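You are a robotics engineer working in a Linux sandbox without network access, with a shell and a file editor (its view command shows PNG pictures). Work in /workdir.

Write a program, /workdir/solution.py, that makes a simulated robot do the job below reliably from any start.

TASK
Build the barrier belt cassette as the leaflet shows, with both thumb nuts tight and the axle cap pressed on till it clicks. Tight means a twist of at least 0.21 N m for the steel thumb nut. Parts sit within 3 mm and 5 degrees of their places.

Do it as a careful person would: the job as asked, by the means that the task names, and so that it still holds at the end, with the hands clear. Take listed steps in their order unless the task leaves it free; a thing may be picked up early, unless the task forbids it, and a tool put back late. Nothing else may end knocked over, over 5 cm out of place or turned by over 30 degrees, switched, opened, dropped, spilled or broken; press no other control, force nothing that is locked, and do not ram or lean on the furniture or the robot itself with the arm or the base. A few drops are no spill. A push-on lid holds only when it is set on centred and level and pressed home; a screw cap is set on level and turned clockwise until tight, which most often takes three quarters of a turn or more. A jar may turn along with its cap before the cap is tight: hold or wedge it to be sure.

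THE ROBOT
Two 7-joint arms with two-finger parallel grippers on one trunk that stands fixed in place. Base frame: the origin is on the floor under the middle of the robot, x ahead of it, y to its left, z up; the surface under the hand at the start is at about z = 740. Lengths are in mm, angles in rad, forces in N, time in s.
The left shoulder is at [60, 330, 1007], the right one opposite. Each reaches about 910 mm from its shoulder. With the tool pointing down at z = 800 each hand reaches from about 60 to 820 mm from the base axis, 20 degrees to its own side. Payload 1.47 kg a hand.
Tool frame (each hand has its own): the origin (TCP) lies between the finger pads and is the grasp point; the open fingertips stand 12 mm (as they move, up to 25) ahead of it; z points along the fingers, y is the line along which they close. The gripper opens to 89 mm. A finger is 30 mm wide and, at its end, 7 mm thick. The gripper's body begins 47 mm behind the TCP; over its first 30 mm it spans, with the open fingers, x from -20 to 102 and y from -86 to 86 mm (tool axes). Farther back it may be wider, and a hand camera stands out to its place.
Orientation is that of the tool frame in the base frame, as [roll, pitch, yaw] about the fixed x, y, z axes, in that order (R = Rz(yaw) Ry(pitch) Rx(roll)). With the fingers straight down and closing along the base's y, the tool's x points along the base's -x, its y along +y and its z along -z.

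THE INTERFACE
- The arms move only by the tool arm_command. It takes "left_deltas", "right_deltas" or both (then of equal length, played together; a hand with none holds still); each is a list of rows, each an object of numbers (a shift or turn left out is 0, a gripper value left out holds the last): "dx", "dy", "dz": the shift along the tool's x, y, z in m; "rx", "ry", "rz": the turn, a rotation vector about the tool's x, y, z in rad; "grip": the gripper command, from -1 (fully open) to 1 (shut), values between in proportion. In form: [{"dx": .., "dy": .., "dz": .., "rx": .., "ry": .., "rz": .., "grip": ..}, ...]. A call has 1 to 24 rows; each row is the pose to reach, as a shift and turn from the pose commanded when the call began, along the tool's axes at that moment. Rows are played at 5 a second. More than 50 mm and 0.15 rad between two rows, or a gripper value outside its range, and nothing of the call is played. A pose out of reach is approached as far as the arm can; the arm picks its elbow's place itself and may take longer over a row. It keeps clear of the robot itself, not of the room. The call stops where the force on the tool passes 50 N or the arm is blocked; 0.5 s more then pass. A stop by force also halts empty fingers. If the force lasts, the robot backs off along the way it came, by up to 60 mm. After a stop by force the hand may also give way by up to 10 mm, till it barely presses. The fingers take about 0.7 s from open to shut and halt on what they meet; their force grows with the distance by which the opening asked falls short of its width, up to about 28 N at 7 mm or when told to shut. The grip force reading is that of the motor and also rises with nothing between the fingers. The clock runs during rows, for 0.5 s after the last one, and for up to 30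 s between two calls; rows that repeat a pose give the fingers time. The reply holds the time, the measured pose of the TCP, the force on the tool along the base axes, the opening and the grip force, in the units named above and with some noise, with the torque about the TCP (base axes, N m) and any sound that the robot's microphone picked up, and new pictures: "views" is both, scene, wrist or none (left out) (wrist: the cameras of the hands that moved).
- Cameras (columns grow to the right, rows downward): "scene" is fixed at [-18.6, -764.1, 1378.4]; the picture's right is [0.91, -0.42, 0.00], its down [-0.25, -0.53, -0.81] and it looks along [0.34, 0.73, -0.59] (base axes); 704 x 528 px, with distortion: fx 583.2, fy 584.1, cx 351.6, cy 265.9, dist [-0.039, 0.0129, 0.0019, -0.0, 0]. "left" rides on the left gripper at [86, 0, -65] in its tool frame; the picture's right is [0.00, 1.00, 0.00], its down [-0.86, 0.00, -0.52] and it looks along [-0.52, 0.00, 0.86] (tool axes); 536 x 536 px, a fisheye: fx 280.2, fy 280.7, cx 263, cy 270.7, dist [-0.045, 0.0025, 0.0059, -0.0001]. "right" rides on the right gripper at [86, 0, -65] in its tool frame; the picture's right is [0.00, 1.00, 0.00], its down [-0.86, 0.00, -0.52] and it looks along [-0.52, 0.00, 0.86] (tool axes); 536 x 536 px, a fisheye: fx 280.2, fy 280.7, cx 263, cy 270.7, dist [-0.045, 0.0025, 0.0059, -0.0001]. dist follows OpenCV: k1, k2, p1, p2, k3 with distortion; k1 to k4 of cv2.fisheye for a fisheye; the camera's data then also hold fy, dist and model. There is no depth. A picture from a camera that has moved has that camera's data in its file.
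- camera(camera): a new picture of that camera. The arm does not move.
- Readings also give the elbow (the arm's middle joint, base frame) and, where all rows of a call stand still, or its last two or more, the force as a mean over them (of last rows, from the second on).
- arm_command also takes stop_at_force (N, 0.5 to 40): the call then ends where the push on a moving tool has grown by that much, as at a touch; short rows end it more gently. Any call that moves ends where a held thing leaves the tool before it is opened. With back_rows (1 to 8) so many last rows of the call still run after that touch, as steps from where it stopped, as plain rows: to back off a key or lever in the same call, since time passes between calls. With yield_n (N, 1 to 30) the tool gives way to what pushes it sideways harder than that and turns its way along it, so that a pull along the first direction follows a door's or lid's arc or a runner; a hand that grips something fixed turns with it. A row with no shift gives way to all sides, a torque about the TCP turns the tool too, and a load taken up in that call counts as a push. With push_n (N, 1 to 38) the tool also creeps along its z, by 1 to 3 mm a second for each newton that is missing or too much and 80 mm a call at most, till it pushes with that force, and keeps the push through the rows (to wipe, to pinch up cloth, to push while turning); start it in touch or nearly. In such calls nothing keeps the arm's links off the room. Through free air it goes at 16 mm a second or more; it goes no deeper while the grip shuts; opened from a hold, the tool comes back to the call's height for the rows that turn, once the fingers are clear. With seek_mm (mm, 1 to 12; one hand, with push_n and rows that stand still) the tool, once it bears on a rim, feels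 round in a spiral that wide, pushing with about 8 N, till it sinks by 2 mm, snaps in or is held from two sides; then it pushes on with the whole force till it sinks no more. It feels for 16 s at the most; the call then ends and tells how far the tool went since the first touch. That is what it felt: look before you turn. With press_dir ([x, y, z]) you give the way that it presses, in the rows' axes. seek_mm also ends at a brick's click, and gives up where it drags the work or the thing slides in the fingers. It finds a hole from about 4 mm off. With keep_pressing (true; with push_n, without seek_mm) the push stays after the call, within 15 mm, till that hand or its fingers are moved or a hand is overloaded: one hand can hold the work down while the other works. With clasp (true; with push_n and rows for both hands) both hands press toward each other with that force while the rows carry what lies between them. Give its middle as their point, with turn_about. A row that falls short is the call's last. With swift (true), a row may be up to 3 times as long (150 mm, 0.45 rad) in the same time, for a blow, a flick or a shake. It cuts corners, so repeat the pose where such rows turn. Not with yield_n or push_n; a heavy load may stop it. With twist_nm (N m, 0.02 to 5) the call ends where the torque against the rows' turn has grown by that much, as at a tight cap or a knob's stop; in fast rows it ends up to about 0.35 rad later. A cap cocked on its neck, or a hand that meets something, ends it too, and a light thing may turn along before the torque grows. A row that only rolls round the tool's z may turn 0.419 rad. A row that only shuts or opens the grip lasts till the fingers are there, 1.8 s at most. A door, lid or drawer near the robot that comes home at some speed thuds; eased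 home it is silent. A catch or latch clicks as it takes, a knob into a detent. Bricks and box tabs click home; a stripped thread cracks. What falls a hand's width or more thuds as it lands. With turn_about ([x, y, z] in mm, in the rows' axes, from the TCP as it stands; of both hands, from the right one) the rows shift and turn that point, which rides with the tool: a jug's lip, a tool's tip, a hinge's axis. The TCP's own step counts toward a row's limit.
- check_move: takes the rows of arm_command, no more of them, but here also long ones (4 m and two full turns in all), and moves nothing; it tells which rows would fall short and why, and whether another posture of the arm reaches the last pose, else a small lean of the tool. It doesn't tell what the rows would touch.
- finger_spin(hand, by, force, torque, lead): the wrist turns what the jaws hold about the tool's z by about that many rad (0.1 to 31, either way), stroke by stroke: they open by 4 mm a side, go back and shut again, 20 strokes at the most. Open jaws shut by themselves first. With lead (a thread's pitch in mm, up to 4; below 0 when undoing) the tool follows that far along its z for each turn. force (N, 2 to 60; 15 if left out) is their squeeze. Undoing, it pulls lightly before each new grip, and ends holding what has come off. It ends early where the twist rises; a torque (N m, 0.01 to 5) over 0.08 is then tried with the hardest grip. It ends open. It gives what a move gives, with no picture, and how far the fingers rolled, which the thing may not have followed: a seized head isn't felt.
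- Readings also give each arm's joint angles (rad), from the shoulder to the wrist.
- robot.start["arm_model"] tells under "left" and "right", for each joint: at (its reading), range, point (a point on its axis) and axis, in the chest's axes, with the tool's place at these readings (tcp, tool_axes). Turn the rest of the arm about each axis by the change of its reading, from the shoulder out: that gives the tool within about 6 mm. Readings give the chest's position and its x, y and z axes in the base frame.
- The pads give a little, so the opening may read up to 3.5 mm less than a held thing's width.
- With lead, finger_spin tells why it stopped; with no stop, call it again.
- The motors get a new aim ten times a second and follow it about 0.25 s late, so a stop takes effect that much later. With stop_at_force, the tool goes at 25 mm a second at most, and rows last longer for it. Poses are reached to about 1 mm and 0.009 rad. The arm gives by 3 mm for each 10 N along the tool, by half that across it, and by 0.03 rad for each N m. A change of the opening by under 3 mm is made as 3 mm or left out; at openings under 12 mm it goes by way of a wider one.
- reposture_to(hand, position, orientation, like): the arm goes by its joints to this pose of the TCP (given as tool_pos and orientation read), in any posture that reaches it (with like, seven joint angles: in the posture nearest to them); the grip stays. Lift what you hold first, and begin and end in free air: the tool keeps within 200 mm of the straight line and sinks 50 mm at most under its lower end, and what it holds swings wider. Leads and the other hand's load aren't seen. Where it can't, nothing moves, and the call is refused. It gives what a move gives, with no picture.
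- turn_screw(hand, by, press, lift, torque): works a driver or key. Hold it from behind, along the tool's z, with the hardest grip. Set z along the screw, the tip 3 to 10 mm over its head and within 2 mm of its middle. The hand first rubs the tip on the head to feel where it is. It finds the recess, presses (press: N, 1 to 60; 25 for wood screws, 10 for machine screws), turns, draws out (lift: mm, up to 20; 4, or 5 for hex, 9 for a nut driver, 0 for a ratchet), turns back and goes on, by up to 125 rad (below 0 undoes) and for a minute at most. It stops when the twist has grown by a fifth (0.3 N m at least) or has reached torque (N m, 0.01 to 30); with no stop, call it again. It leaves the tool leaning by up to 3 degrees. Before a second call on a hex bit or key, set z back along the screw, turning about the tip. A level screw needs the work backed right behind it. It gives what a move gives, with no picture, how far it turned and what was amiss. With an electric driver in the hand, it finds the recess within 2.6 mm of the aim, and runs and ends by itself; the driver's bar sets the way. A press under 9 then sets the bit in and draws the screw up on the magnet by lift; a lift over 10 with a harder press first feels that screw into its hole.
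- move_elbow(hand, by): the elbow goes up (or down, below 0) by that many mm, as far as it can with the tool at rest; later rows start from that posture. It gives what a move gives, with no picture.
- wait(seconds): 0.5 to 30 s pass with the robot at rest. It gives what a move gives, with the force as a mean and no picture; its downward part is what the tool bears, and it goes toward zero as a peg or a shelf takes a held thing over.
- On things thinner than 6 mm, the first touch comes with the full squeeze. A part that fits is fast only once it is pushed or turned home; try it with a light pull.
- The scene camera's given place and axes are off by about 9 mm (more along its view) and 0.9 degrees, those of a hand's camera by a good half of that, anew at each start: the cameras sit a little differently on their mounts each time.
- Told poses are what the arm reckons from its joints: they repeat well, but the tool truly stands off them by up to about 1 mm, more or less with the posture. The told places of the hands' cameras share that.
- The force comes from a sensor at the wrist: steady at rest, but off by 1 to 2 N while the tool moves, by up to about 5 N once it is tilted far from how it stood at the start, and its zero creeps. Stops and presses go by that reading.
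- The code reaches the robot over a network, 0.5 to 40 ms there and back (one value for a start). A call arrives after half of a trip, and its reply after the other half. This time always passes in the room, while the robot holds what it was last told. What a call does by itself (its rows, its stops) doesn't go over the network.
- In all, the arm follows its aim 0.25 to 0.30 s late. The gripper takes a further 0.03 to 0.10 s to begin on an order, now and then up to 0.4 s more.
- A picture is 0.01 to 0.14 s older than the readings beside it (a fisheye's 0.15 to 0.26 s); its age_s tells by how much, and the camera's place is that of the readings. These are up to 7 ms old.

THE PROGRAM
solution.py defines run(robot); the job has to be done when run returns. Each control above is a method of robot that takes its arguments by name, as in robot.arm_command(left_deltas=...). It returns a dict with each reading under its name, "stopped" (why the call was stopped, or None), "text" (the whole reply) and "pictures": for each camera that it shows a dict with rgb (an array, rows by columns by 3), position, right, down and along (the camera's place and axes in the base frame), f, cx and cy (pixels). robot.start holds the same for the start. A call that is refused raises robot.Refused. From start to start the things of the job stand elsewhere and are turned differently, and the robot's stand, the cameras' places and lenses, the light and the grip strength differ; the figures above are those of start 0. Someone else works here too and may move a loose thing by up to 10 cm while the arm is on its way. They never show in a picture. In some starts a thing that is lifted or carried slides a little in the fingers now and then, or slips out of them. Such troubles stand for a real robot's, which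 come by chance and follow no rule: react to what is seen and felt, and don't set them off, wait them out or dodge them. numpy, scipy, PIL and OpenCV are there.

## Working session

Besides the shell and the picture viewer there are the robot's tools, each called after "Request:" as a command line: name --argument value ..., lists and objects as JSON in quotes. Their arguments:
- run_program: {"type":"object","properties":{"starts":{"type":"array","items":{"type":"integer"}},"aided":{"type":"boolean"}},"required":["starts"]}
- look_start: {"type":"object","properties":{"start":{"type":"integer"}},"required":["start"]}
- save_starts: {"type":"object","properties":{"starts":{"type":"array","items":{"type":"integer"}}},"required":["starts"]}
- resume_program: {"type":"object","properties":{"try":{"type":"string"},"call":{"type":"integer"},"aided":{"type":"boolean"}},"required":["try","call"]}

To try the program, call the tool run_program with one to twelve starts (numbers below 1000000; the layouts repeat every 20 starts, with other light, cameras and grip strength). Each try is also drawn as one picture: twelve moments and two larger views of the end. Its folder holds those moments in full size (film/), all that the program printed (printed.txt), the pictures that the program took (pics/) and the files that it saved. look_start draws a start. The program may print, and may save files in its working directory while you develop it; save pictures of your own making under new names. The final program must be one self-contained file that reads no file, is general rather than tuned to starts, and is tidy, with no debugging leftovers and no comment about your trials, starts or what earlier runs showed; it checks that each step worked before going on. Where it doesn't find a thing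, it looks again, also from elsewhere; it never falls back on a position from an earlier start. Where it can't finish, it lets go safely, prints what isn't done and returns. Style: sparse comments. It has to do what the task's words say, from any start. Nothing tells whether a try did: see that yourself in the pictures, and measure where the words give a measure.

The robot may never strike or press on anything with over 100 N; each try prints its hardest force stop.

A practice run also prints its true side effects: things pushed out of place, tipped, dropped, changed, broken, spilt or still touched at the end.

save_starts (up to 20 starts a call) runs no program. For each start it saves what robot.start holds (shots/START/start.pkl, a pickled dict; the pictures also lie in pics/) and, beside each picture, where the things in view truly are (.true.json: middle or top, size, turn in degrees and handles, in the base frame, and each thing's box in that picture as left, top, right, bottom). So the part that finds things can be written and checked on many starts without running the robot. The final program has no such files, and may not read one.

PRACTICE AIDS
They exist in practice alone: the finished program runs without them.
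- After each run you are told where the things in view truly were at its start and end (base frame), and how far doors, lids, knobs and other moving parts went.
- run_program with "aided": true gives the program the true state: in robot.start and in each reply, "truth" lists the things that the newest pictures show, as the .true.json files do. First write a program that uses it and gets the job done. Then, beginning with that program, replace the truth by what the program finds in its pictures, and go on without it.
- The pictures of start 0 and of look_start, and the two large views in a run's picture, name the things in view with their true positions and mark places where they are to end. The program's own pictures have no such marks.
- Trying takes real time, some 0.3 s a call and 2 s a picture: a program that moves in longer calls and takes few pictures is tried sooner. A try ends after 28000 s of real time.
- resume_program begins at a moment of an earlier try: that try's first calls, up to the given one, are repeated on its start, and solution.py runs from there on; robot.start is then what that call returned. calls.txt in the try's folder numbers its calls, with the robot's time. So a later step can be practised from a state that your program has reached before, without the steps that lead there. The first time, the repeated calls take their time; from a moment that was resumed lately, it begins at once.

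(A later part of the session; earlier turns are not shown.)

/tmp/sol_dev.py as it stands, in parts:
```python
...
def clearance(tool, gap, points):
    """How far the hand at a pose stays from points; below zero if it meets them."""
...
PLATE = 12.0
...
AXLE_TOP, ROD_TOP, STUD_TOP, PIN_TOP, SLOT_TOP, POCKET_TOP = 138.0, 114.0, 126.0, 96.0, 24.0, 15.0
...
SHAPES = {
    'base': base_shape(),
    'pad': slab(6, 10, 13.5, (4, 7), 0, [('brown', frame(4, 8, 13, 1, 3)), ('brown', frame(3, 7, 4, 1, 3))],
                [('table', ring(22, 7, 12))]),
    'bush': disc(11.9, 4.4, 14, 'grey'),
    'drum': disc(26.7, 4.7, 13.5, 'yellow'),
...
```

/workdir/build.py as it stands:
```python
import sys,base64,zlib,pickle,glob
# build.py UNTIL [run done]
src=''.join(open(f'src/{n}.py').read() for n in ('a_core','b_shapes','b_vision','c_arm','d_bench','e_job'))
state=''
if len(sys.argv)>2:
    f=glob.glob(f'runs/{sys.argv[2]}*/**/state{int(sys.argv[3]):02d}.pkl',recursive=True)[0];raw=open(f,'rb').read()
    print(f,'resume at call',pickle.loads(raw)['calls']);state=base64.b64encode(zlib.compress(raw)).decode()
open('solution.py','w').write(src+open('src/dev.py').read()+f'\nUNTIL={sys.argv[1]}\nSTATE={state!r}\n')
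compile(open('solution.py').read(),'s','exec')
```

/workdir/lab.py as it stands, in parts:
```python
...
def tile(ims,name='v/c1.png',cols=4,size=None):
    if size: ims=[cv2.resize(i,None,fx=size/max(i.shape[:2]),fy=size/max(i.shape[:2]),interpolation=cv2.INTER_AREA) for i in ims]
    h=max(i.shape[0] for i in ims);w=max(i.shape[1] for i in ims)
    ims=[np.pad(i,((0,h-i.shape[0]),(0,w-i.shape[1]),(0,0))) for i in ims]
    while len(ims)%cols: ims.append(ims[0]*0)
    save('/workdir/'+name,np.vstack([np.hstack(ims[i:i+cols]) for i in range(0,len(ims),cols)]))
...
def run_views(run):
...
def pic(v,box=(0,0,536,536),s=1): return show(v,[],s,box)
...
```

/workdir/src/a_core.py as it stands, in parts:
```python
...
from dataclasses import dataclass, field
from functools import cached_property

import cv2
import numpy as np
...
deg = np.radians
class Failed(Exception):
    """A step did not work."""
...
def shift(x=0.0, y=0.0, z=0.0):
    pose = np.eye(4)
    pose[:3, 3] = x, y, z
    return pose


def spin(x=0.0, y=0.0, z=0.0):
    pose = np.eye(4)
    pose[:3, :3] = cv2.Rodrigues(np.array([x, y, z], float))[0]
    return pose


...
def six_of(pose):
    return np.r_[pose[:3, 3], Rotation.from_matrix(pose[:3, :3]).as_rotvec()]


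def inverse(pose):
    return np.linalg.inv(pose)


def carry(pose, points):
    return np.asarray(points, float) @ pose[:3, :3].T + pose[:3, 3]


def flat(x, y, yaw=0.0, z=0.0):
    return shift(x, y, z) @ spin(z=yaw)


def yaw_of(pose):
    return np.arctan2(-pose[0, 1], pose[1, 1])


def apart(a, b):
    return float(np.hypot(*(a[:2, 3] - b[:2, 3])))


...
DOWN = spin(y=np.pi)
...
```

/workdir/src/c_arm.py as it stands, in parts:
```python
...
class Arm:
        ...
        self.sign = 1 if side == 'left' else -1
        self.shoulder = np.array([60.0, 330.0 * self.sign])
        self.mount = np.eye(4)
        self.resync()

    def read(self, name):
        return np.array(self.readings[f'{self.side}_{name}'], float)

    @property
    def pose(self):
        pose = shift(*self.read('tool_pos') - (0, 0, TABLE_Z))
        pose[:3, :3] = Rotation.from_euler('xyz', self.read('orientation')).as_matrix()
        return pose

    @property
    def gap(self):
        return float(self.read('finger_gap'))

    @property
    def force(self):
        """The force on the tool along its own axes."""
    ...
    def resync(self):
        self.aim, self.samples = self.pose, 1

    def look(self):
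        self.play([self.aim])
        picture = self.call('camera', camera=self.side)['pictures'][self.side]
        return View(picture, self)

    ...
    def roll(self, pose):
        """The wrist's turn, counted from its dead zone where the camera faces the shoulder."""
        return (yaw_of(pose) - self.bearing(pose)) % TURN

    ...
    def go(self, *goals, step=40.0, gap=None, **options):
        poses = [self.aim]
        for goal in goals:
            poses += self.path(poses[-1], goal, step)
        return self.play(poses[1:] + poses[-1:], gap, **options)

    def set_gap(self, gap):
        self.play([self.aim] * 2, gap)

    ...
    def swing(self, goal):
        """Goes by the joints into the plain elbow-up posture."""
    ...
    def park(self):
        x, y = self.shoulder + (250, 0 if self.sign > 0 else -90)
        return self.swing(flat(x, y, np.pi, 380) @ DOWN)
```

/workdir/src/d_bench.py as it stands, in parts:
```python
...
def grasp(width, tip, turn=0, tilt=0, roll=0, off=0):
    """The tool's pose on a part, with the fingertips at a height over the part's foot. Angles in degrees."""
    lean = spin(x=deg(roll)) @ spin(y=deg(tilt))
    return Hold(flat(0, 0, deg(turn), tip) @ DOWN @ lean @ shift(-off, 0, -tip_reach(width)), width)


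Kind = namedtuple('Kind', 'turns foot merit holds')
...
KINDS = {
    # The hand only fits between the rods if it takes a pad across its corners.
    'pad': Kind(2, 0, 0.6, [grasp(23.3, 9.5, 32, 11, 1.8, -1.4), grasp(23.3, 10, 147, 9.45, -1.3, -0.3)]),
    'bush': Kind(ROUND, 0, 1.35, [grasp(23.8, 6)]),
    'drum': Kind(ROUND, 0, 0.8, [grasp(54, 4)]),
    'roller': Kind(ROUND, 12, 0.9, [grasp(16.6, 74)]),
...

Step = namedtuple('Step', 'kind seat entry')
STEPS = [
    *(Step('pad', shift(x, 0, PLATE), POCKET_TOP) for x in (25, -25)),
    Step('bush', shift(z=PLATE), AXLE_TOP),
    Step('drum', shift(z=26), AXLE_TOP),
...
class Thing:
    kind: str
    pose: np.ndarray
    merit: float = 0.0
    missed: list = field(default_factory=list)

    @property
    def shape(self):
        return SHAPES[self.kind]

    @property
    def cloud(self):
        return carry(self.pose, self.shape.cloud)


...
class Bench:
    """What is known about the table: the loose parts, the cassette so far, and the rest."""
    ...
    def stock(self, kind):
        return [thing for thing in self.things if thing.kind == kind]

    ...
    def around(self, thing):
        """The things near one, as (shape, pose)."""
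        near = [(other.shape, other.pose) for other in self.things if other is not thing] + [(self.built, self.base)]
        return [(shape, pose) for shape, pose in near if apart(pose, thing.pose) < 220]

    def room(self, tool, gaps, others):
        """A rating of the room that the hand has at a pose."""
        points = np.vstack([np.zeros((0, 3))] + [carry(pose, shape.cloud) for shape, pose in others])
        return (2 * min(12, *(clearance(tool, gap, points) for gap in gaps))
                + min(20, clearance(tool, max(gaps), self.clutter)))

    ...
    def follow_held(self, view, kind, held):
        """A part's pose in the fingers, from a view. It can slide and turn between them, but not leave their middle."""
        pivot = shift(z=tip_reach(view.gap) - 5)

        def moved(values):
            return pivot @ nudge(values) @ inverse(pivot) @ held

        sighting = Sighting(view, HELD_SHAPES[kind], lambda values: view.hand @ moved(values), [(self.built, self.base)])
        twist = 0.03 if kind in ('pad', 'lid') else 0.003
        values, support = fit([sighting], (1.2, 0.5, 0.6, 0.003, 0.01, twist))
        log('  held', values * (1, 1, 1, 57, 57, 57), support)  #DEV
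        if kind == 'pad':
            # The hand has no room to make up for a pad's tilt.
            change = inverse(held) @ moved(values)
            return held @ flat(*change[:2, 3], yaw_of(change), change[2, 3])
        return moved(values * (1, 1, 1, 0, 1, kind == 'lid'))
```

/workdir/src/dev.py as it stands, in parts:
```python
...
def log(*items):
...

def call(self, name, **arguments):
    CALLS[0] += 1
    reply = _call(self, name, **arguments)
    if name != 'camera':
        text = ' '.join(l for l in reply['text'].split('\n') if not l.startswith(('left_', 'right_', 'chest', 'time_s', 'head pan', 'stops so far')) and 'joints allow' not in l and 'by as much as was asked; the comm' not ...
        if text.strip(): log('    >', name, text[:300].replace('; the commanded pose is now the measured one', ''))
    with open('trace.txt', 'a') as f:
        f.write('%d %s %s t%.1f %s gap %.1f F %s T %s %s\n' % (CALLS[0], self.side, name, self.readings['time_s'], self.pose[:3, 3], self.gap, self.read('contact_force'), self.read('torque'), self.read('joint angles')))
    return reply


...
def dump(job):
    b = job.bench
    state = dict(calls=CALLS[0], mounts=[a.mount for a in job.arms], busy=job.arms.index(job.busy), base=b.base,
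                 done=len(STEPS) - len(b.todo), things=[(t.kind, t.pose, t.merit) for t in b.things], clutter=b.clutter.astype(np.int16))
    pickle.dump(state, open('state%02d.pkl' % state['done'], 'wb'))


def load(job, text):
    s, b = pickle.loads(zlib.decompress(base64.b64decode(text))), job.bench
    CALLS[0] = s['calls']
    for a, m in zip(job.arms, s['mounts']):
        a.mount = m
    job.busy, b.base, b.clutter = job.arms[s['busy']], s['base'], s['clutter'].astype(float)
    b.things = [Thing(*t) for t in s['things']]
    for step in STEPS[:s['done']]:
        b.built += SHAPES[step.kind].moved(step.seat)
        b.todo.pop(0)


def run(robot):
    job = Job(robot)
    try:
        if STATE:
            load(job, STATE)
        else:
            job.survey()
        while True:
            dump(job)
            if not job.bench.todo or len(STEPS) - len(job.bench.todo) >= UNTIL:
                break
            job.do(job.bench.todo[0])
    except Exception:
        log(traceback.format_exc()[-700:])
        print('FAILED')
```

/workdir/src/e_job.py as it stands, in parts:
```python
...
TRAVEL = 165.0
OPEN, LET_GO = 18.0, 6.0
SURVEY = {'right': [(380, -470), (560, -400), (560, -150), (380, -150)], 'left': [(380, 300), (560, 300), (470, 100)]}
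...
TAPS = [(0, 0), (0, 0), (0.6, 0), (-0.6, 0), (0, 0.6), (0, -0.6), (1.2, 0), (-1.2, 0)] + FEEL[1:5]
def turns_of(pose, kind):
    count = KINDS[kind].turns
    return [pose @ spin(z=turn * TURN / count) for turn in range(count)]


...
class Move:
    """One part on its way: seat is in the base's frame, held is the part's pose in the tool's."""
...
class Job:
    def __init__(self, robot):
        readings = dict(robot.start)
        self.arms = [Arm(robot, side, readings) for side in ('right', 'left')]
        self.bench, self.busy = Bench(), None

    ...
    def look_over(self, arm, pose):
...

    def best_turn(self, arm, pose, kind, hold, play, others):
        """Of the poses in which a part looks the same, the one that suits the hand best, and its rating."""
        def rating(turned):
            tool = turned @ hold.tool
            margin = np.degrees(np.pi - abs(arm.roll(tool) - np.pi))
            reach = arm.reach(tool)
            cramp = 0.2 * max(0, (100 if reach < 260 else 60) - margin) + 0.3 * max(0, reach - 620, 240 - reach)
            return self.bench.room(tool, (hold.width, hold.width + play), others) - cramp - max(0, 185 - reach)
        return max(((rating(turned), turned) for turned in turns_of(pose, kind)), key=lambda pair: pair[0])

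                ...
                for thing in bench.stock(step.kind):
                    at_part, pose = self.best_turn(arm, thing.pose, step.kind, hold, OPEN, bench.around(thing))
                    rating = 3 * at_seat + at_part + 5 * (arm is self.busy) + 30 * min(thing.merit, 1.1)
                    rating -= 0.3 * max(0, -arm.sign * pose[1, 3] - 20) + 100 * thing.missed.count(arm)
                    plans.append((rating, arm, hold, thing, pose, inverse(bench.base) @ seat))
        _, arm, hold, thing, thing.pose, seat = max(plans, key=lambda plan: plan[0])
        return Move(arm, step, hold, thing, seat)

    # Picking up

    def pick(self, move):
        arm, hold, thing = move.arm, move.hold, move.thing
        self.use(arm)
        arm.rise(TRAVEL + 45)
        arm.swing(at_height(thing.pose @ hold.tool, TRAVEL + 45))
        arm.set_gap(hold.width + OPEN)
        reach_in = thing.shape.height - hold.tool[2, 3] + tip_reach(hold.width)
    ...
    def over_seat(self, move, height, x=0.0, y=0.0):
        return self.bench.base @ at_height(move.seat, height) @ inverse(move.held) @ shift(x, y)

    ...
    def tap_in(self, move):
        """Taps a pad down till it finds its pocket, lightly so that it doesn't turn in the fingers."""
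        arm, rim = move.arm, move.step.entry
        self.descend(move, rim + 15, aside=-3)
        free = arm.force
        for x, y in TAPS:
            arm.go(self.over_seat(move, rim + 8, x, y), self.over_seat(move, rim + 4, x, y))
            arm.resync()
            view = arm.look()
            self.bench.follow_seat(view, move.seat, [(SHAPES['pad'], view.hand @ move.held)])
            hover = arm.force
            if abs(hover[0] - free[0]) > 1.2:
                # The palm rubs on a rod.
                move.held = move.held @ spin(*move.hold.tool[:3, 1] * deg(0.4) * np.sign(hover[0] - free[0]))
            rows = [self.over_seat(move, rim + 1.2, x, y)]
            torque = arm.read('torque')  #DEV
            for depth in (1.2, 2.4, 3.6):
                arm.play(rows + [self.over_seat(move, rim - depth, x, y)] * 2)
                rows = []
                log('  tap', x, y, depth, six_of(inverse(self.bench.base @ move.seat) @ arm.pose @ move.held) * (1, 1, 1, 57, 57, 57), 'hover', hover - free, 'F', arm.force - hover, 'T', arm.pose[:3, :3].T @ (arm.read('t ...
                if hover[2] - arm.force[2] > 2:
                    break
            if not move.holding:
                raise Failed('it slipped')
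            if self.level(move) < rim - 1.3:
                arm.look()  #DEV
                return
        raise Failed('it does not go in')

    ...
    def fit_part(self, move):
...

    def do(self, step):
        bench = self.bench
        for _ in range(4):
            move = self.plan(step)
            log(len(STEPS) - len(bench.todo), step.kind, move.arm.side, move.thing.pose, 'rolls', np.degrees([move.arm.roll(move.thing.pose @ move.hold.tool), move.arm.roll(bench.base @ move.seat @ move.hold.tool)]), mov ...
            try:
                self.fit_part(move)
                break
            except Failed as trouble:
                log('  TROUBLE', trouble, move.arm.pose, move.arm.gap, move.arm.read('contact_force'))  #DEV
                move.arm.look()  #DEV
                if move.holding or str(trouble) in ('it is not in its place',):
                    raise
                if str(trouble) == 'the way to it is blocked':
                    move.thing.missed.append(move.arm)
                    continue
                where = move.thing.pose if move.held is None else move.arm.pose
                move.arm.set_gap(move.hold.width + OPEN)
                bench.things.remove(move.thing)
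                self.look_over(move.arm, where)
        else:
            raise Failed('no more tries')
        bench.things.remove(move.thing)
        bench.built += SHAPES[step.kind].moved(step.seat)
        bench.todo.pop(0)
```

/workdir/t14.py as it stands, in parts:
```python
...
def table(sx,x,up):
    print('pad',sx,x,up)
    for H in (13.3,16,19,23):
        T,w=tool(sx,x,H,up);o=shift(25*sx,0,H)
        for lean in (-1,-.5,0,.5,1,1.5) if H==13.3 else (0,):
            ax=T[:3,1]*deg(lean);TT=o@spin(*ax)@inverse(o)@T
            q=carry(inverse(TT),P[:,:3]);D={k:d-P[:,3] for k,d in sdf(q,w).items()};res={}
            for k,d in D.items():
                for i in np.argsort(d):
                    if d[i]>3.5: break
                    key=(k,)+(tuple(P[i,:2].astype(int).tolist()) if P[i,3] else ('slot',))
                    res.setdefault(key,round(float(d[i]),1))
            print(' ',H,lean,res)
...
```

```bash
cd /workdir; cat > t15.py <<'E'
from lab import *
V=run_views('017_start10');W=run_views('017_start4')
ims=[pic(V[102]),pic(W[min(c for c in W if c>73)])]
for s in (3,7,8): ims.append(cv2.resize(cv2.imread(glob.glob(f'shots/{s}/pics/*scene.png')[0])[...,::-1],(536,402)))
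for s in (3,7,8,9):
    U=run_views(f'017_start{s}');ims.append(pic(U[[c for c in U if U[c].arm.side=='left'][0]]))
tile(ims,cols=3,size=450)
E
python3 t15.py; ls runs/017_start10/film | head -20
```

```text
00_0s.png
01_17s.png
02_37s.png
03_57s.png
04_80s.png
05_98s.png
06_118s.png
07_142s.png
08_168s.png
09_200s.png
10_235s.png
11_273s.png
```

View /workdir/v/c1.png

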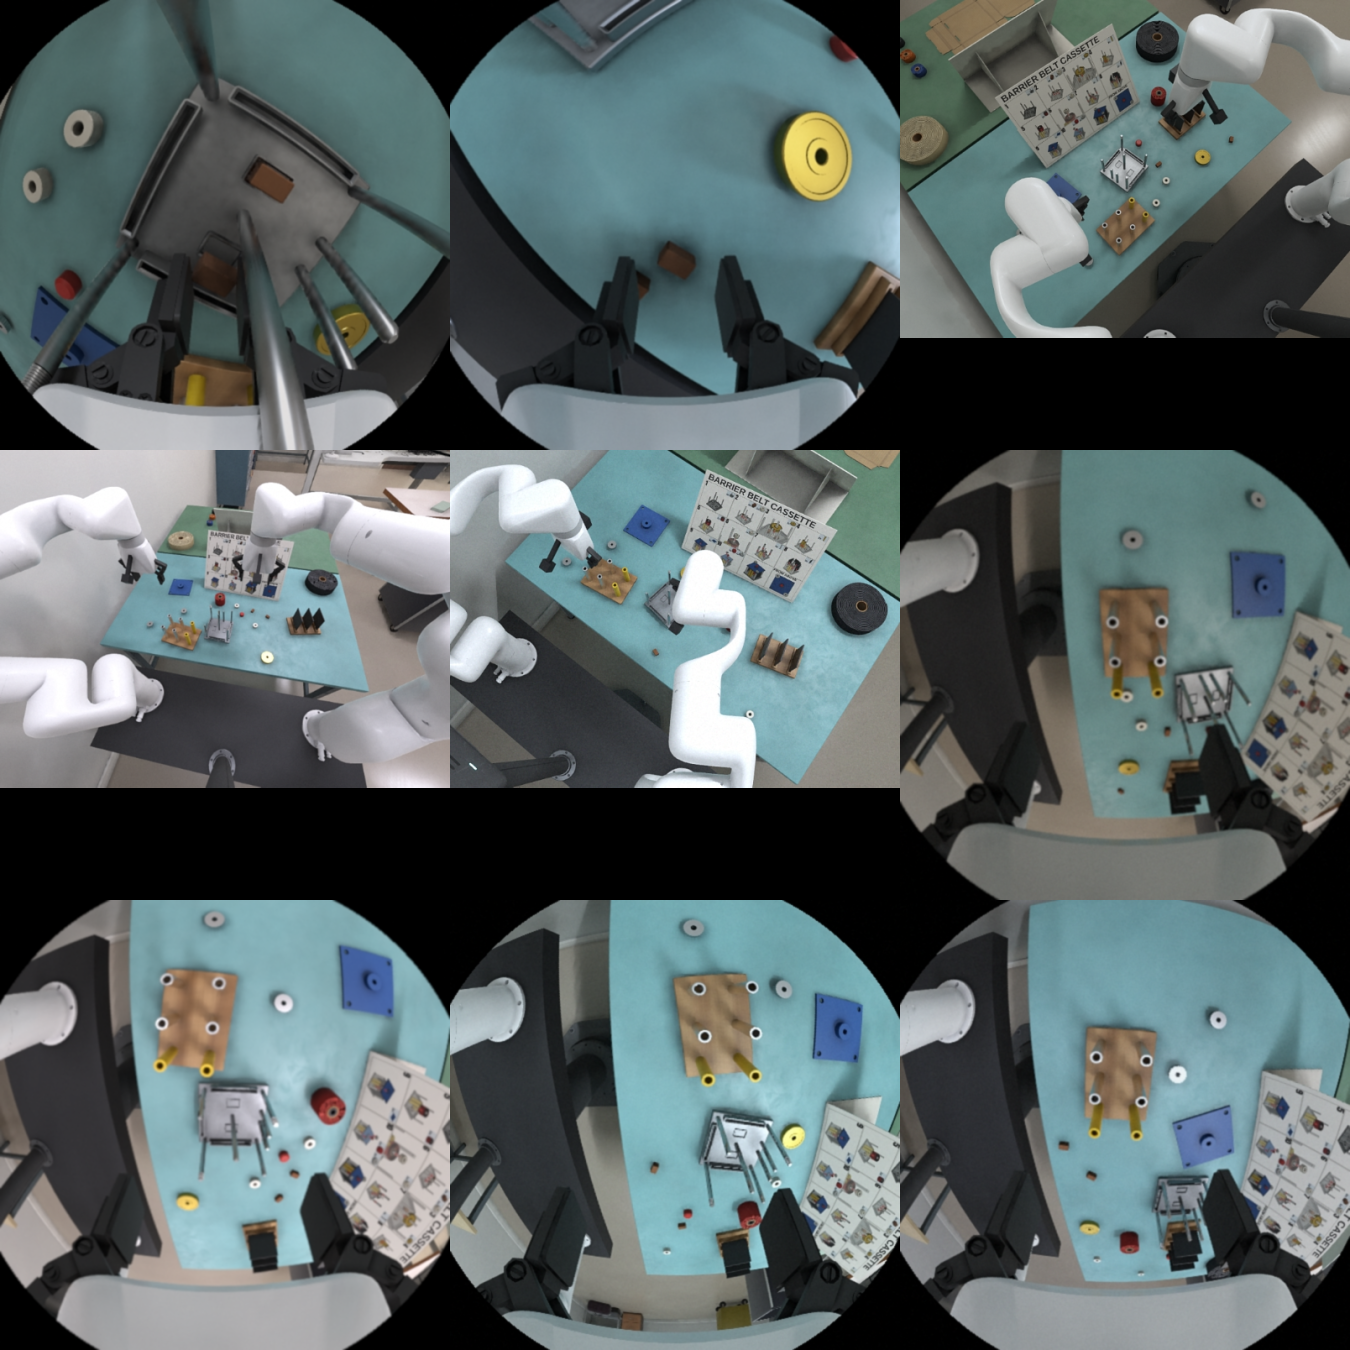

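```bash
cd /workdir; sed -i 's/^table(1.*/table(1,(32,11,-1.0,2.4),9.5);table(-1,(147,9.45,-.3,-2.4),10)/; s/(-1,-.5,0,.5,1,1.5)/(0,)/' t14.py; python3 t14.py; python3 - <<'E'
p='src/d_bench.py';s=open(p).read()
s=s.replace('''    # The hand only fits between the rods if it takes a pad across its corners.
    'pad': Kind(2, 0, 0.6, [grasp(23.3, 9.5, 32, 11, 1.8, -1.4), grasp(23.3, 10, 147, 9.45, -1.3, -0.3)]),
''','''    'pad': Kind(2, 0, 0.6, [grasp(20, 5), grasp(12, 5, 90)]),
''')
s=s.replace('''Step = namedtuple('Step', 'kind seat entry')
STEPS = [
    *(Step('pad', shift(x, 0, PLATE), POCKET_TOP) for x in (25, -25)),
''','''Step = namedtuple('Step', 'kind seat entry hold', defaults=[None])
STEPS = [
    # The hand only fits between the rods if it takes a pad across its corners.
    Step('pad', shift(25, 0, PLATE), POCKET_TOP, grasp(23.3, 9.5, 32, 11, 2.4, -1)),
    Step('pad', shift(-25, 0, PLATE), POCKET_TOP, grasp(23.3, 10, 147, 9.45, -2.4, -0.3)),
''')
s=s.replace('''    missed: list = field(default_factory=list)
''','')
s=s.replace("(1.2, 0.5, 0.6, 0.003, 0.01, twist)","(1.2, 0.5, 0.1, 0.003, 0.005, twist)")
open(p,'w').write(s)

p='src/e_job.py';s=open(p).read()
s=s.replace("OPEN, LET_GO = 18.0, 6.0","OPEN, LET_GO = 10.0, 6.0")
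i=s.index('    def best_turn');j=s.index('    # Picking up')
s=s[:i]+'''    def best_turn(self, arm, poses, hold, play, others):
        """Of poses in which a part looks the same, the one that suits the hand best, and its rating."""
        def rating(pose):
            tool = pose @ hold.tool
            margin, reach = np.degrees(np.pi - abs(arm.roll(tool) - np.pi)), arm.reach(tool)
            twist = 0.2 * max(0, (100 if reach < 260 else 60) - margin) + 2 * max(0, 12 - margin)
            stretch = 0.3 * max(0, reach - 620, 240 - reach) + max(0, 185 - reach)
            misses = sum(25 + 75 * (tool[:3, 0] @ miss[:3, 0] > 0.9)
                         for other, miss in self.misses if other is arm and apart(tool, miss) < 15)
            return self.bench.room(tool, (hold.width, hold.width + play), others) - twist - stretch - misses
        return max(((rating(pose), pose) for pose in poses), key=lambda pair: pair[0])

    def plan(self):
        """The best choice of arm, part and hold for the next step; the two pads go in either order."""
        bench, plans = self.bench, []
        for arm, step in product(self.arms, [step for step in bench.todo if step.hold] or bench.todo[:1]):
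            seats = turns_of(bench.base @ step.seat, step.kind)[:1 if step.hold else None]
            for hold in [step.hold] if step.hold else KINDS[step.kind].holds:
                at_seat, seat = self.best_turn(arm, seats, hold, LET_GO, [] if step.hold else [(bench.built, bench.base)])
                for thing in bench.stock(step.kind):
                    at_part, pose = self.best_turn(arm, turns_of(thing.pose, step.kind), hold, OPEN, bench.around(thing))
                    rating = 2 * at_seat + at_part + 5 * (arm is self.busy) + 30 * min(thing.merit, 1.1)
                    rating -= 0.3 * max(0, -arm.sign * pose[1, 3] - 20)
                    plans.append((rating, pose, Move(arm, step, hold, thing, inverse(bench.base) @ seat)))
        rating, pose, move = max(plans, key=lambda plan: plan[0])
        move.thing.pose = pose
        log('  rating', rating, 'clearance', min(clearance(pose @ move.hold.tool, move.hold.width + OPEN, points) for points in [bench.clutter] + [carry(p, s.cloud) for s, p in bench.around(move.thing)]))  #DEV
        return move

'''+s[j:]
s=s.replace("self.bench, self.busy = Bench(), None","self.bench, self.busy, self.misses = Bench(), None, []")
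s=s.replace('''        free = arm.force
        for x, y in TAPS:
            arm.go(self.over_seat(move, rim + 8, x, y), self.over_seat(move, rim + 4, x, y))
            arm.resync()
''','''        free = arm.torque
        free_force = arm.force  #DEV
        if not arm.go(self.over_seat(move, rim + 9, -1.5), self.over_seat(move, rim + 4), step=3, stop_at_force=6):
            raise Failed('the way down is blocked')
        for x, y in TAPS:
            arm.go(self.over_seat(move, rim + 8, x, y), self.over_seat(move, rim + 4, x, y))
            arm.resync()
''')
s=s.replace('''            hover = arm.force
            if abs(hover[0] - free[0]) > 1.2:
                # The palm rubs on a rod.
                move.held = move.held @ spin(*move.hold.tool[:3, 1] * deg(0.4) * np.sign(hover[0] - free[0]))
''','''            hover, rubbing = arm.force, (arm.torque - free)[1]
            if abs(rubbing) > 0.12:
                # Lean the palm away from the rod that it rubs on.
                move.held = move.held @ spin(*move.hold.tool[:3, 1] * deg(-0.4) * np.sign(rubbing))
''')
s=s.replace("torque = arm.read('torque')  #DEV","torque = arm.torque  #DEV")
s=s.replace("""six_of(inverse(self.bench.base @ move.seat) @ arm.pose @ move.held) * (1, 1, 1, 57, 57, 57), 'hover', hover - free, 'F', arm.force - hover, 'T', arm.pose[:3, :3].T @ (arm.read('torque') - torque))""","""(inverse(self.bench.base @ move.seat) @ arm.pose @ move.held)[:3, 3] @ spin(z=yaw_of(move.hold.tool))[:3, :3] * (-1, 1, 1), 'hover', hover - free_force, rubbing, 'F', arm.force - hover, 'T', arm.torque - torque)""")
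i=s.index('    def do(self, step):')
s=s[:i]+'''    def do_next(self):
        bench, self.misses = self.bench, []
        for _ in range(5):
            move = self.plan()
            log(len(STEPS) - len(bench.todo), move.step.kind, move.step.seat[:2, 3], move.arm.side, move.thing.pose, 'rolls', np.degrees([move.arm.roll(move.thing.pose @ move.hold.tool), move.arm.roll(bench.base @ move.seat @ move.hold.tool)]).round(), move.arm.readings['time_s'])  #DEV
            try:
                self.fit_part(move)
                break
            except Failed as trouble:
                log('  TROUBLE', trouble, move.arm.pose, move.arm.gap, move.arm.read('contact_force'))  #DEV
                move.arm.look()  #DEV
                if move.holding or str(trouble) in ('it is not in its place',):
                    raise
                if move.held is None:
                    self.misses.append((move.arm, move.thing.pose @ move.hold.tool))
                where = move.thing.pose if move.held is None else move.arm.pose
                move.arm.set_gap(move.hold.width + OPEN)
                bench.things.remove(move.thing)
                self.look_over(move.arm, where)
        else:
            raise Failed('no more tries')
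        bench.things.remove(move.thing)
        bench.built += SHAPES[move.step.kind].moved(move.step.seat)
        bench.todo = [step for step in bench.todo if step is not move.step]
'''
open(p,'w').write(s)
p='src/c_arm.py';s=open(p).read()
s=s.replace('''    def call(self, name''','''    @property
    def torque(self):
        return self.read('torque') @ self.pose[:3, :3]

    def call(self, name''')
s=s.replace('''        x, y = self.shoulder + (250, 0 if self.sign > 0 else -90)
        return self.swing(flat(x, y, np.pi, 380) @ DOWN)''','''        return self.swing(flat(390, 530 * self.sign, np.pi, 400) @ DOWN)''')
open(p,'w').write(s)
p='src/a_core.py';s=open(p).read()
s=s.replace("from functools import cached_property\n","from functools import cached_property\nfrom itertools import product\n")
open(p,'w').write(s)
p='src/dev.py';s=open(p).read()
s=s.replace("job.do(job.bench.todo[0])","job.do_next()")
s=s.replace("done=len(STEPS) - len(b.todo),","done=len(STEPS) - len(b.todo), left=[i for i, t in enumerate(STEPS) if any(t is u for u in b.todo)],")
s=s.replace('''    for step in STEPS[:s['done']]:
        b.built += SHAPES[step.kind].moved(step.seat)
        b.todo.pop(0)
''','''    b.todo = [STEPS[i] for i in s['left']]
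    for i, step in enumerate(STEPS):
        if i not in s['left']:
            b.built += SHAPES[step.kind].moved(step.seat)
''')
open(p,'w').write(s)
E
grep -n "lean\b\|Lean" src/e_job.py
```

```text
pad 1 (32, 11, -1.0, 2.4) 9.5
  13.3 0 {('body', 49, 49): 2.3, ('body', 0, 0): 2.5, ('body', 49, -49): 3.1, ('fing', 'slot'): 1.2, ('fing', 0, 0): 1.6}
  16 0 {('body', 0, 0): 2.5, ('body', 49, -49): 3.2, ('body', 49, 49): 3.4, ('fing', 'slot'): 1.5, ('fing', 0, 0): 1.6}
  19 0 {('body', 0, 0): 2.5, ('body', 49, -49): 3.2, ('fing', 0, 0): 1.6, ('fing', 'slot'): 3.2}
  23 0 {('body', 0, 0): 2.4, ('body', 49, -49): 3.1, ('fing', 0, 0): 1.6}
pad -1 (147, 9.45, -0.3, -2.4) 10
  13.3 0 {('body', -49, 49): 0.4, ('body', 0, 0): 0.9, ('body', -49, -49): 3.0, ('fing', 'slot'): 0.7, ('fing', 0, 0): 2.0}
  16 0 {('body', 0, 0): 0.8, ('body', -49, 49): 1.5, ('body', -49, -49): 3.0, ('fing', 'slot'): 1.2, ('fing', 0, 0): 1.9}
  19 0 {('body', 0, 0): 0.8, ('body', -49, 49): 2.7, ('body', -49, -49): 3.0, ('fing', 0, 0): 1.9}
  23 0 {('body', 0, 0): 0.8, ('body', -49, -49): 3.0, ('fing', 0, 0): 2.0}
187:                # Lean the palm away from the rod that it rubs on.
```

```bash
cd /workdir && wc -l src/*.py build.py lab.py && cat src/a_core.py src/b_shapes.py
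```

```text
   86 src/a_core.py
  190 src/b_shapes.py
  219 src/b_vision.py
  124 src/c_arm.py
  187 src/d_bench.py
   78 src/dev.py
   22 src/dev_gather.py
  314 src/e_job.py
    9 build.py
   54 lab.py
 1283 total
"""Builds the barrier belt cassette in the order of its leaflet.

Lengths are in mm and heights count from the table top. Poses are 4 x 4 matrices.
"""
from collections import namedtuple
from dataclasses import dataclass, field
from functools import cached_property
from itertools import product

import cv2
import numpy as np
from scipy import ndimage
from scipy.spatial import cKDTree
from scipy.spatial.transform import Rotation

TABLE_Z = 740.0
FULL_GAP = 88.8
TURN = 2 * np.pi
deg = np.radians


class Failed(Exception):
    """A step did not work."""


# Poses

def shift(x=0.0, y=0.0, z=0.0):
    pose = np.eye(4)
    pose[:3, 3] = x, y, z
    return pose


def spin(x=0.0, y=0.0, z=0.0):
    pose = np.eye(4)
    pose[:3, :3] = cv2.Rodrigues(np.array([x, y, z], float))[0]
    return pose


def nudge(six):
    return shift(*six[:3]) @ spin(*six[3:6])


def six_of(pose):
    return np.r_[pose[:3, 3], Rotation.from_matrix(pose[:3, :3]).as_rotvec()]


def inverse(pose):
    return np.linalg.inv(pose)


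def carry(pose, points):
    return np.asarray(points, float) @ pose[:3, :3].T + pose[:3, 3]


def flat(x, y, yaw=0.0, z=0.0):
    return shift(x, y, z) @ spin(z=yaw)


def yaw_of(pose):
    return np.arctan2(-pose[0, 1], pose[1, 1])


def apart(a, b):
    return float(np.hypot(*(a[:2, 3] - b[:2, 3])))


def raised(pose, by):
    return shift(z=by) @ pose


def at_height(pose, z):
    return raised(pose, z - pose[2, 3])


DOWN = spin(y=np.pi)


def camera_over(x, y, yaw, height):
    """The upright tool pose that puts the hand camera above a point."""
    return flat(x, y, yaw, height - 65) @ DOWN @ shift(x=-86)


def tip_reach(gap):
    """How far the fingertips stand ahead of the TCP."""
    return np.sqrt(55 ** 2 - (gap / 2 - 9) ** 2) - 30


# Shapes

Solid = namedtuple('Solid', 'x y low high half_x half_y round')


def post(radius, high, low=0.0, x=0.0, y=0.0):
    return Solid(x, y, low, high, radius, radius, True)


def block(half_x, half_y, high, low=0.0, x=0.0, y=0.0):
    return Solid(x, y, low, high, half_x, half_y, False)


def ring(radius, z, count=16, x=0.0, y=0.0):
    """Edge points round a level circle, as rows of place and direction."""
    angle = (np.arange(count) + 0.5) * TURN / count
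    cos, sin = np.cos(angle), np.sin(angle)
    return np.c_[x + radius * cos, y + radius * sin, np.full(count, z), -sin, cos, np.zeros(count)]


def line(start, end, count):
    start, way = np.array(start, float), np.subtract(end, start)
    share = (np.arange(count)[:, None] + 1) / (count + 1)
    return np.c_[start + share * way, np.tile(way / np.linalg.norm(way), (count, 1))]


def frame(half_x, half_y, z, count_x, count_y, x=0.0, y=0.0):
    corners = [(x + a * half_x, y + b * half_y, z) for a, b in ((-1, -1), (1, -1), (1, 1), (-1, 1), (-1, -1))]
    return np.vstack([line(corners[i], corners[i + 1], (count_x, count_y)[i % 2]) for i in range(4)])


def move_edges(pose, edges):
    return np.c_[carry(pose, edges[:, :3]), edges[:, 3:] @ pose[:3, :3].T]


@dataclass
class Shape:
    """A thing in its own frame: its bulk, its edges, its round flanks, and the colours on and around it."""
    solids: list
    rims: list
    flanks: list = field(default_factory=list)
    spots: list = field(default_factory=list)
    ground: list = field(default_factory=list)

    def __add__(self, other):
        return Shape(self.solids + other.solids, self.rims + other.rims, self.flanks + other.flanks,
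                     self.spots + other.spots, self.ground + other.ground)

    def moved(self, pose):
        """Its bulk and edges after a shift and quarter turns about z."""
        def move(solid):
            x, y, low = carry(pose, (solid.x, solid.y, solid.low))
            halves = np.abs(pose[:2, :2]) @ (solid.half_x, solid.half_y)
            return Solid(x, y, low, solid.high + pose[2, 3], *halves, solid.round)
        return Shape([move(solid) for solid in self.solids], [move_edges(pose, rim) for rim in self.rims],
                     [move(solid) for solid in self.flanks])

    @property
    def height(self):
        return max(solid.high for solid in self.solids)

    @cached_property
    def cloud(self):
        """Points on its sides and tops."""
        points = []
        for x, y, low, high, half_x, half_y, is_round in self.solids:
            for scale, bottom in ((1, low), (0.5, high), (0, high)):
                a, b = scale * half_x + 0.01, scale * half_y + 0.01
                for z in np.arange(high, bottom - 0.1, -8):
                    points.append(ring(a, z, int(a) + 4, x, y) if is_round else
                                  frame(a, b, z, int(a / 3) + 1, int(b / 3) + 1, x, y))
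        return np.vstack(points)[:, :3]

    def edges(self, eye):
        edges = list(self.rims)
        for solid in self.flanks:
            x, y = eye[0] - solid.x, eye[1] - solid.y
            spread = np.arccos(min(1, solid.half_x / np.hypot(x, y)))
            for angle in np.arctan2(y, x) + np.array([-spread, spread]):
                at = solid.x + solid.half_x * np.cos(angle), solid.y + solid.half_x * np.sin(angle)
                edges.append(line((*at, solid.low), (*at, solid.high), int((solid.high - solid.low) / 11) + 2))
        return np.vstack(edges)


def blocked(points, eye, solids, margin=-0.15):
    """Which points the solids hide from the eye."""
    rays = eye - points
    rays = np.where(np.abs(rays) < 1e-6, 1e-6, rays)
    hidden = np.zeros(len(points), bool)
    for solid in solids:
        low = np.array([solid.x - solid.half_x, solid.y - solid.half_y, solid.low]) - margin
        high = np.array([solid.x + solid.half_x, solid.y + solid.half_y, solid.high]) + margin
        a, b = (low - points) / rays, (high - points) / rays
        enter, leave = np.minimum(a, b).max(1).clip(0), np.maximum(a, b).min(1).clip(None, 1)
        if solid.round:
            offset, level = points[:, :2] - (solid.x, solid.y), rays[:, :2]
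            nearest = np.clip(-(offset * level).sum(1) / (level ** 2).sum(1), enter, np.maximum(enter, leave))
            leave[np.linalg.norm(offset + nearest[:, None] * level, axis=1) > solid.half_x + margin] = -1
        hidden |= leave > enter
    return hidden


def gripper(gap):
    """The hand as boxes in the tool frame; the last two are the camera and its stalk."""
    tip, half = tip_reach(gap), gap / 2
    boxes = [block(24, 50.5, -47, -62, x=4), block(26, 50.5, -62, -80, x=3), block(29, 50.5, -80, -100, x=2),
             block(38, 50, -100, -260), block(12, 14, -82, -120, x=-42)]
    for side in (-1, 1):
        boxes += [block(15, 3.5, tip, tip - 42, y=side * (half + 3.5)),
                  block(8, 3, tip - 7, tip - 42, y=side * (half + 10)),
                  block(14, 8, tip - 42, tip - 54, y=side * (half + 11)),
                  block(7, 10, tip - 46, tip - 60, y=side * (half + 24)),
                  block(7, 19, tip - 60, tip - 96, y=side * (min(half, 34) + 33))]
    return boxes + [block(17, 14, -60, -100, x=88), block(22, 6, -85, -125, x=52)]


def clearance(tool, gap, points):
    """How far the hand at a pose stays from points; below zero if it meets them."""
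    local = carry(inverse(tool), points)
    local = local[np.hypot(local[:, 0] - 20, local[:, 1]) < 130]
    least = 50.0
    for x, y, low, high, half_x, half_y, _ in gripper(gap):
        out = np.abs(local - (x, y, (low + high) / 2)) - (half_x, half_y, (high - low) / 2)
        least = np.min(np.linalg.norm(out.clip(0), axis=1) + out.max(1).clip(None, 0), initial=least)
    return least


def disc(radius, bore, height, colour):
    shape = Shape([post(radius, height)], [ring(radius, height, 12 + 4 * int(radius / 4))],
                  spots=[(colour, ring(0.6 * radius + 0.3 * bore, height, 8))],
                  ground=[('table', ring(radius + 9, height, 12))])
    return shape + Shape([], [ring(bore, height, 12)], spots=[('dark', ring(1, height, 3))]) if bore else shape


def tube(radius, height, colour):
    return Shape([post(radius, height)], [ring(radius, height), ring(4.45, height, 12)], [post(radius, height)],
                 [(colour, ring(0.5 * radius + 2.3, height, 8)), ('dark', ring(2, height, 4))])


def slab(half_x, half_y, height, counts, foot, spots, ground):
    """A box that stands sunk up to the height of its foot."""
    corners = [(a * half_x, b * half_y) for a in (-1, 1) for b in (-1, 1)]
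    rims = [frame(half_x, half_y, height, *counts), frame(half_x, half_y, foot, counts[0], 0 if foot else counts[1])]
    rims += [line((*at, foot), (*at, height), int(height / 15) + 2) for at in corners]
    return Shape([block(half_x, half_y, height)], rims, spots=spots, ground=ground)


PLATE = 12.0
CORNERS = [(49, 49), (-49, -49), (49, -49), (-49, 49)]
STUDS = CORNERS[2:]
PINS = [(11, -51), (-11, -51)]
SLOTS = [flat(-52.3, 0, np.pi / 2), flat(0, 52.3), flat(52.3, 0, np.pi / 2)]
AXLE_TOP, ROD_TOP, STUD_TOP, PIN_TOP, SLOT_TOP, POCKET_TOP = 138.0, 114.0, 126.0, 96.0, 24.0, 15.0


def base_shape():
    rods = [(0, 0, AXLE_TOP)] + [(x, y, STUD_TOP if (x, y) in STUDS else ROD_TOP) for x, y in CORNERS]
    shape = Shape([block(59, 59, PLATE - 1)], [frame(59, 59, PLATE - 1, 16, 16)],
                  spots=[('grey', frame(38, 38, PLATE, 3, 3))], ground=[('table', frame(70, 70, 0, 3, 3))])
    for x, y, top in rods + [(x, y, PIN_TOP) for x, y in PINS]:
        shape += Shape([post(4, top - 2, PLATE, x, y)], [ring(2.9 if top == STUD_TOP else 2.2, top, 8, x, y)],
                       [post(3.9, top - 14, PLATE, x, y)])
    for slot in SLOTS:
        shape += Shape([block(40, 4.2, SLOT_TOP)], [frame(37.3, 2.45, SLOT_TOP, 8, 1)]).moved(slot)
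        shape.spots.append(('dark', move_edges(slot, line((-37, 0, SLOT_TOP), (37, 0, SLOT_TOP), 6))))
    return shape + Shape([], [frame(7.6, 11.6, POCKET_TOP - 0.5, 2, 4, x) for x in (-25, 25)])


SHAPES = {
    'base': base_shape(),
    'pad': slab(6, 10, 13.5, (4, 7), 0, [('brown', frame(4, 8, 13, 1, 3)), ('brown', frame(3, 7, 4, 1, 3))],
                [('table', ring(22, 7, 12))]),
    'bush': disc(11.9, 4.4, 14, 'grey'),
    'drum': disc(26.7, 4.7, 13.5, 'yellow'),
    'spool': disc(26.9, 4.3, 50.3, 'red') + Shape([], [ring(11.4, 50.3), ring(9, 50.3)],
                                                  spots=[('red', ring(22, 2, 8))]),
    'nut': disc(14.5, 4.1, 16.6, 'grey'),
    'cap': disc(10.8, 0, 15, 'red') + Shape([post(8.3, 17)], [ring(10.8, 0, 20)], spots=[('red', ring(7, 2, 8))]),
    'roller': tube(8.3, 88, 'yellow'),
    'pillar': tube(7.7, 93.5, 'grey'),
    'panel': slab(36.7, 1.9, 92, (12, 5), 12, [('dark', line((-41, 0, z), (41, 0, z), 9)) for z in (91, 55, 20)],
                  [('brown', frame(30, 14, 0, 4, 0))]),
    'lid': Shape([block(60, 60, 6), post(15.7, 20)],
                 [frame(60, 60, 6, 12, 12), ring(15.7, 20), ring(4.85, 20, 12)]
                 + [ring(4.9, 6, 8, x, y) for x, y in CORNERS],
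                 spots=[('blue', frame(45, 45, 6, 3, 3))], ground=[('table', frame(70, 70, 0, 3, 3))]),
}
HELD_SHAPES = {**SHAPES, 'panel': SHAPES['panel'] + Shape([], [frame(36.7, 1.9, 0, 0, 7)])}
```

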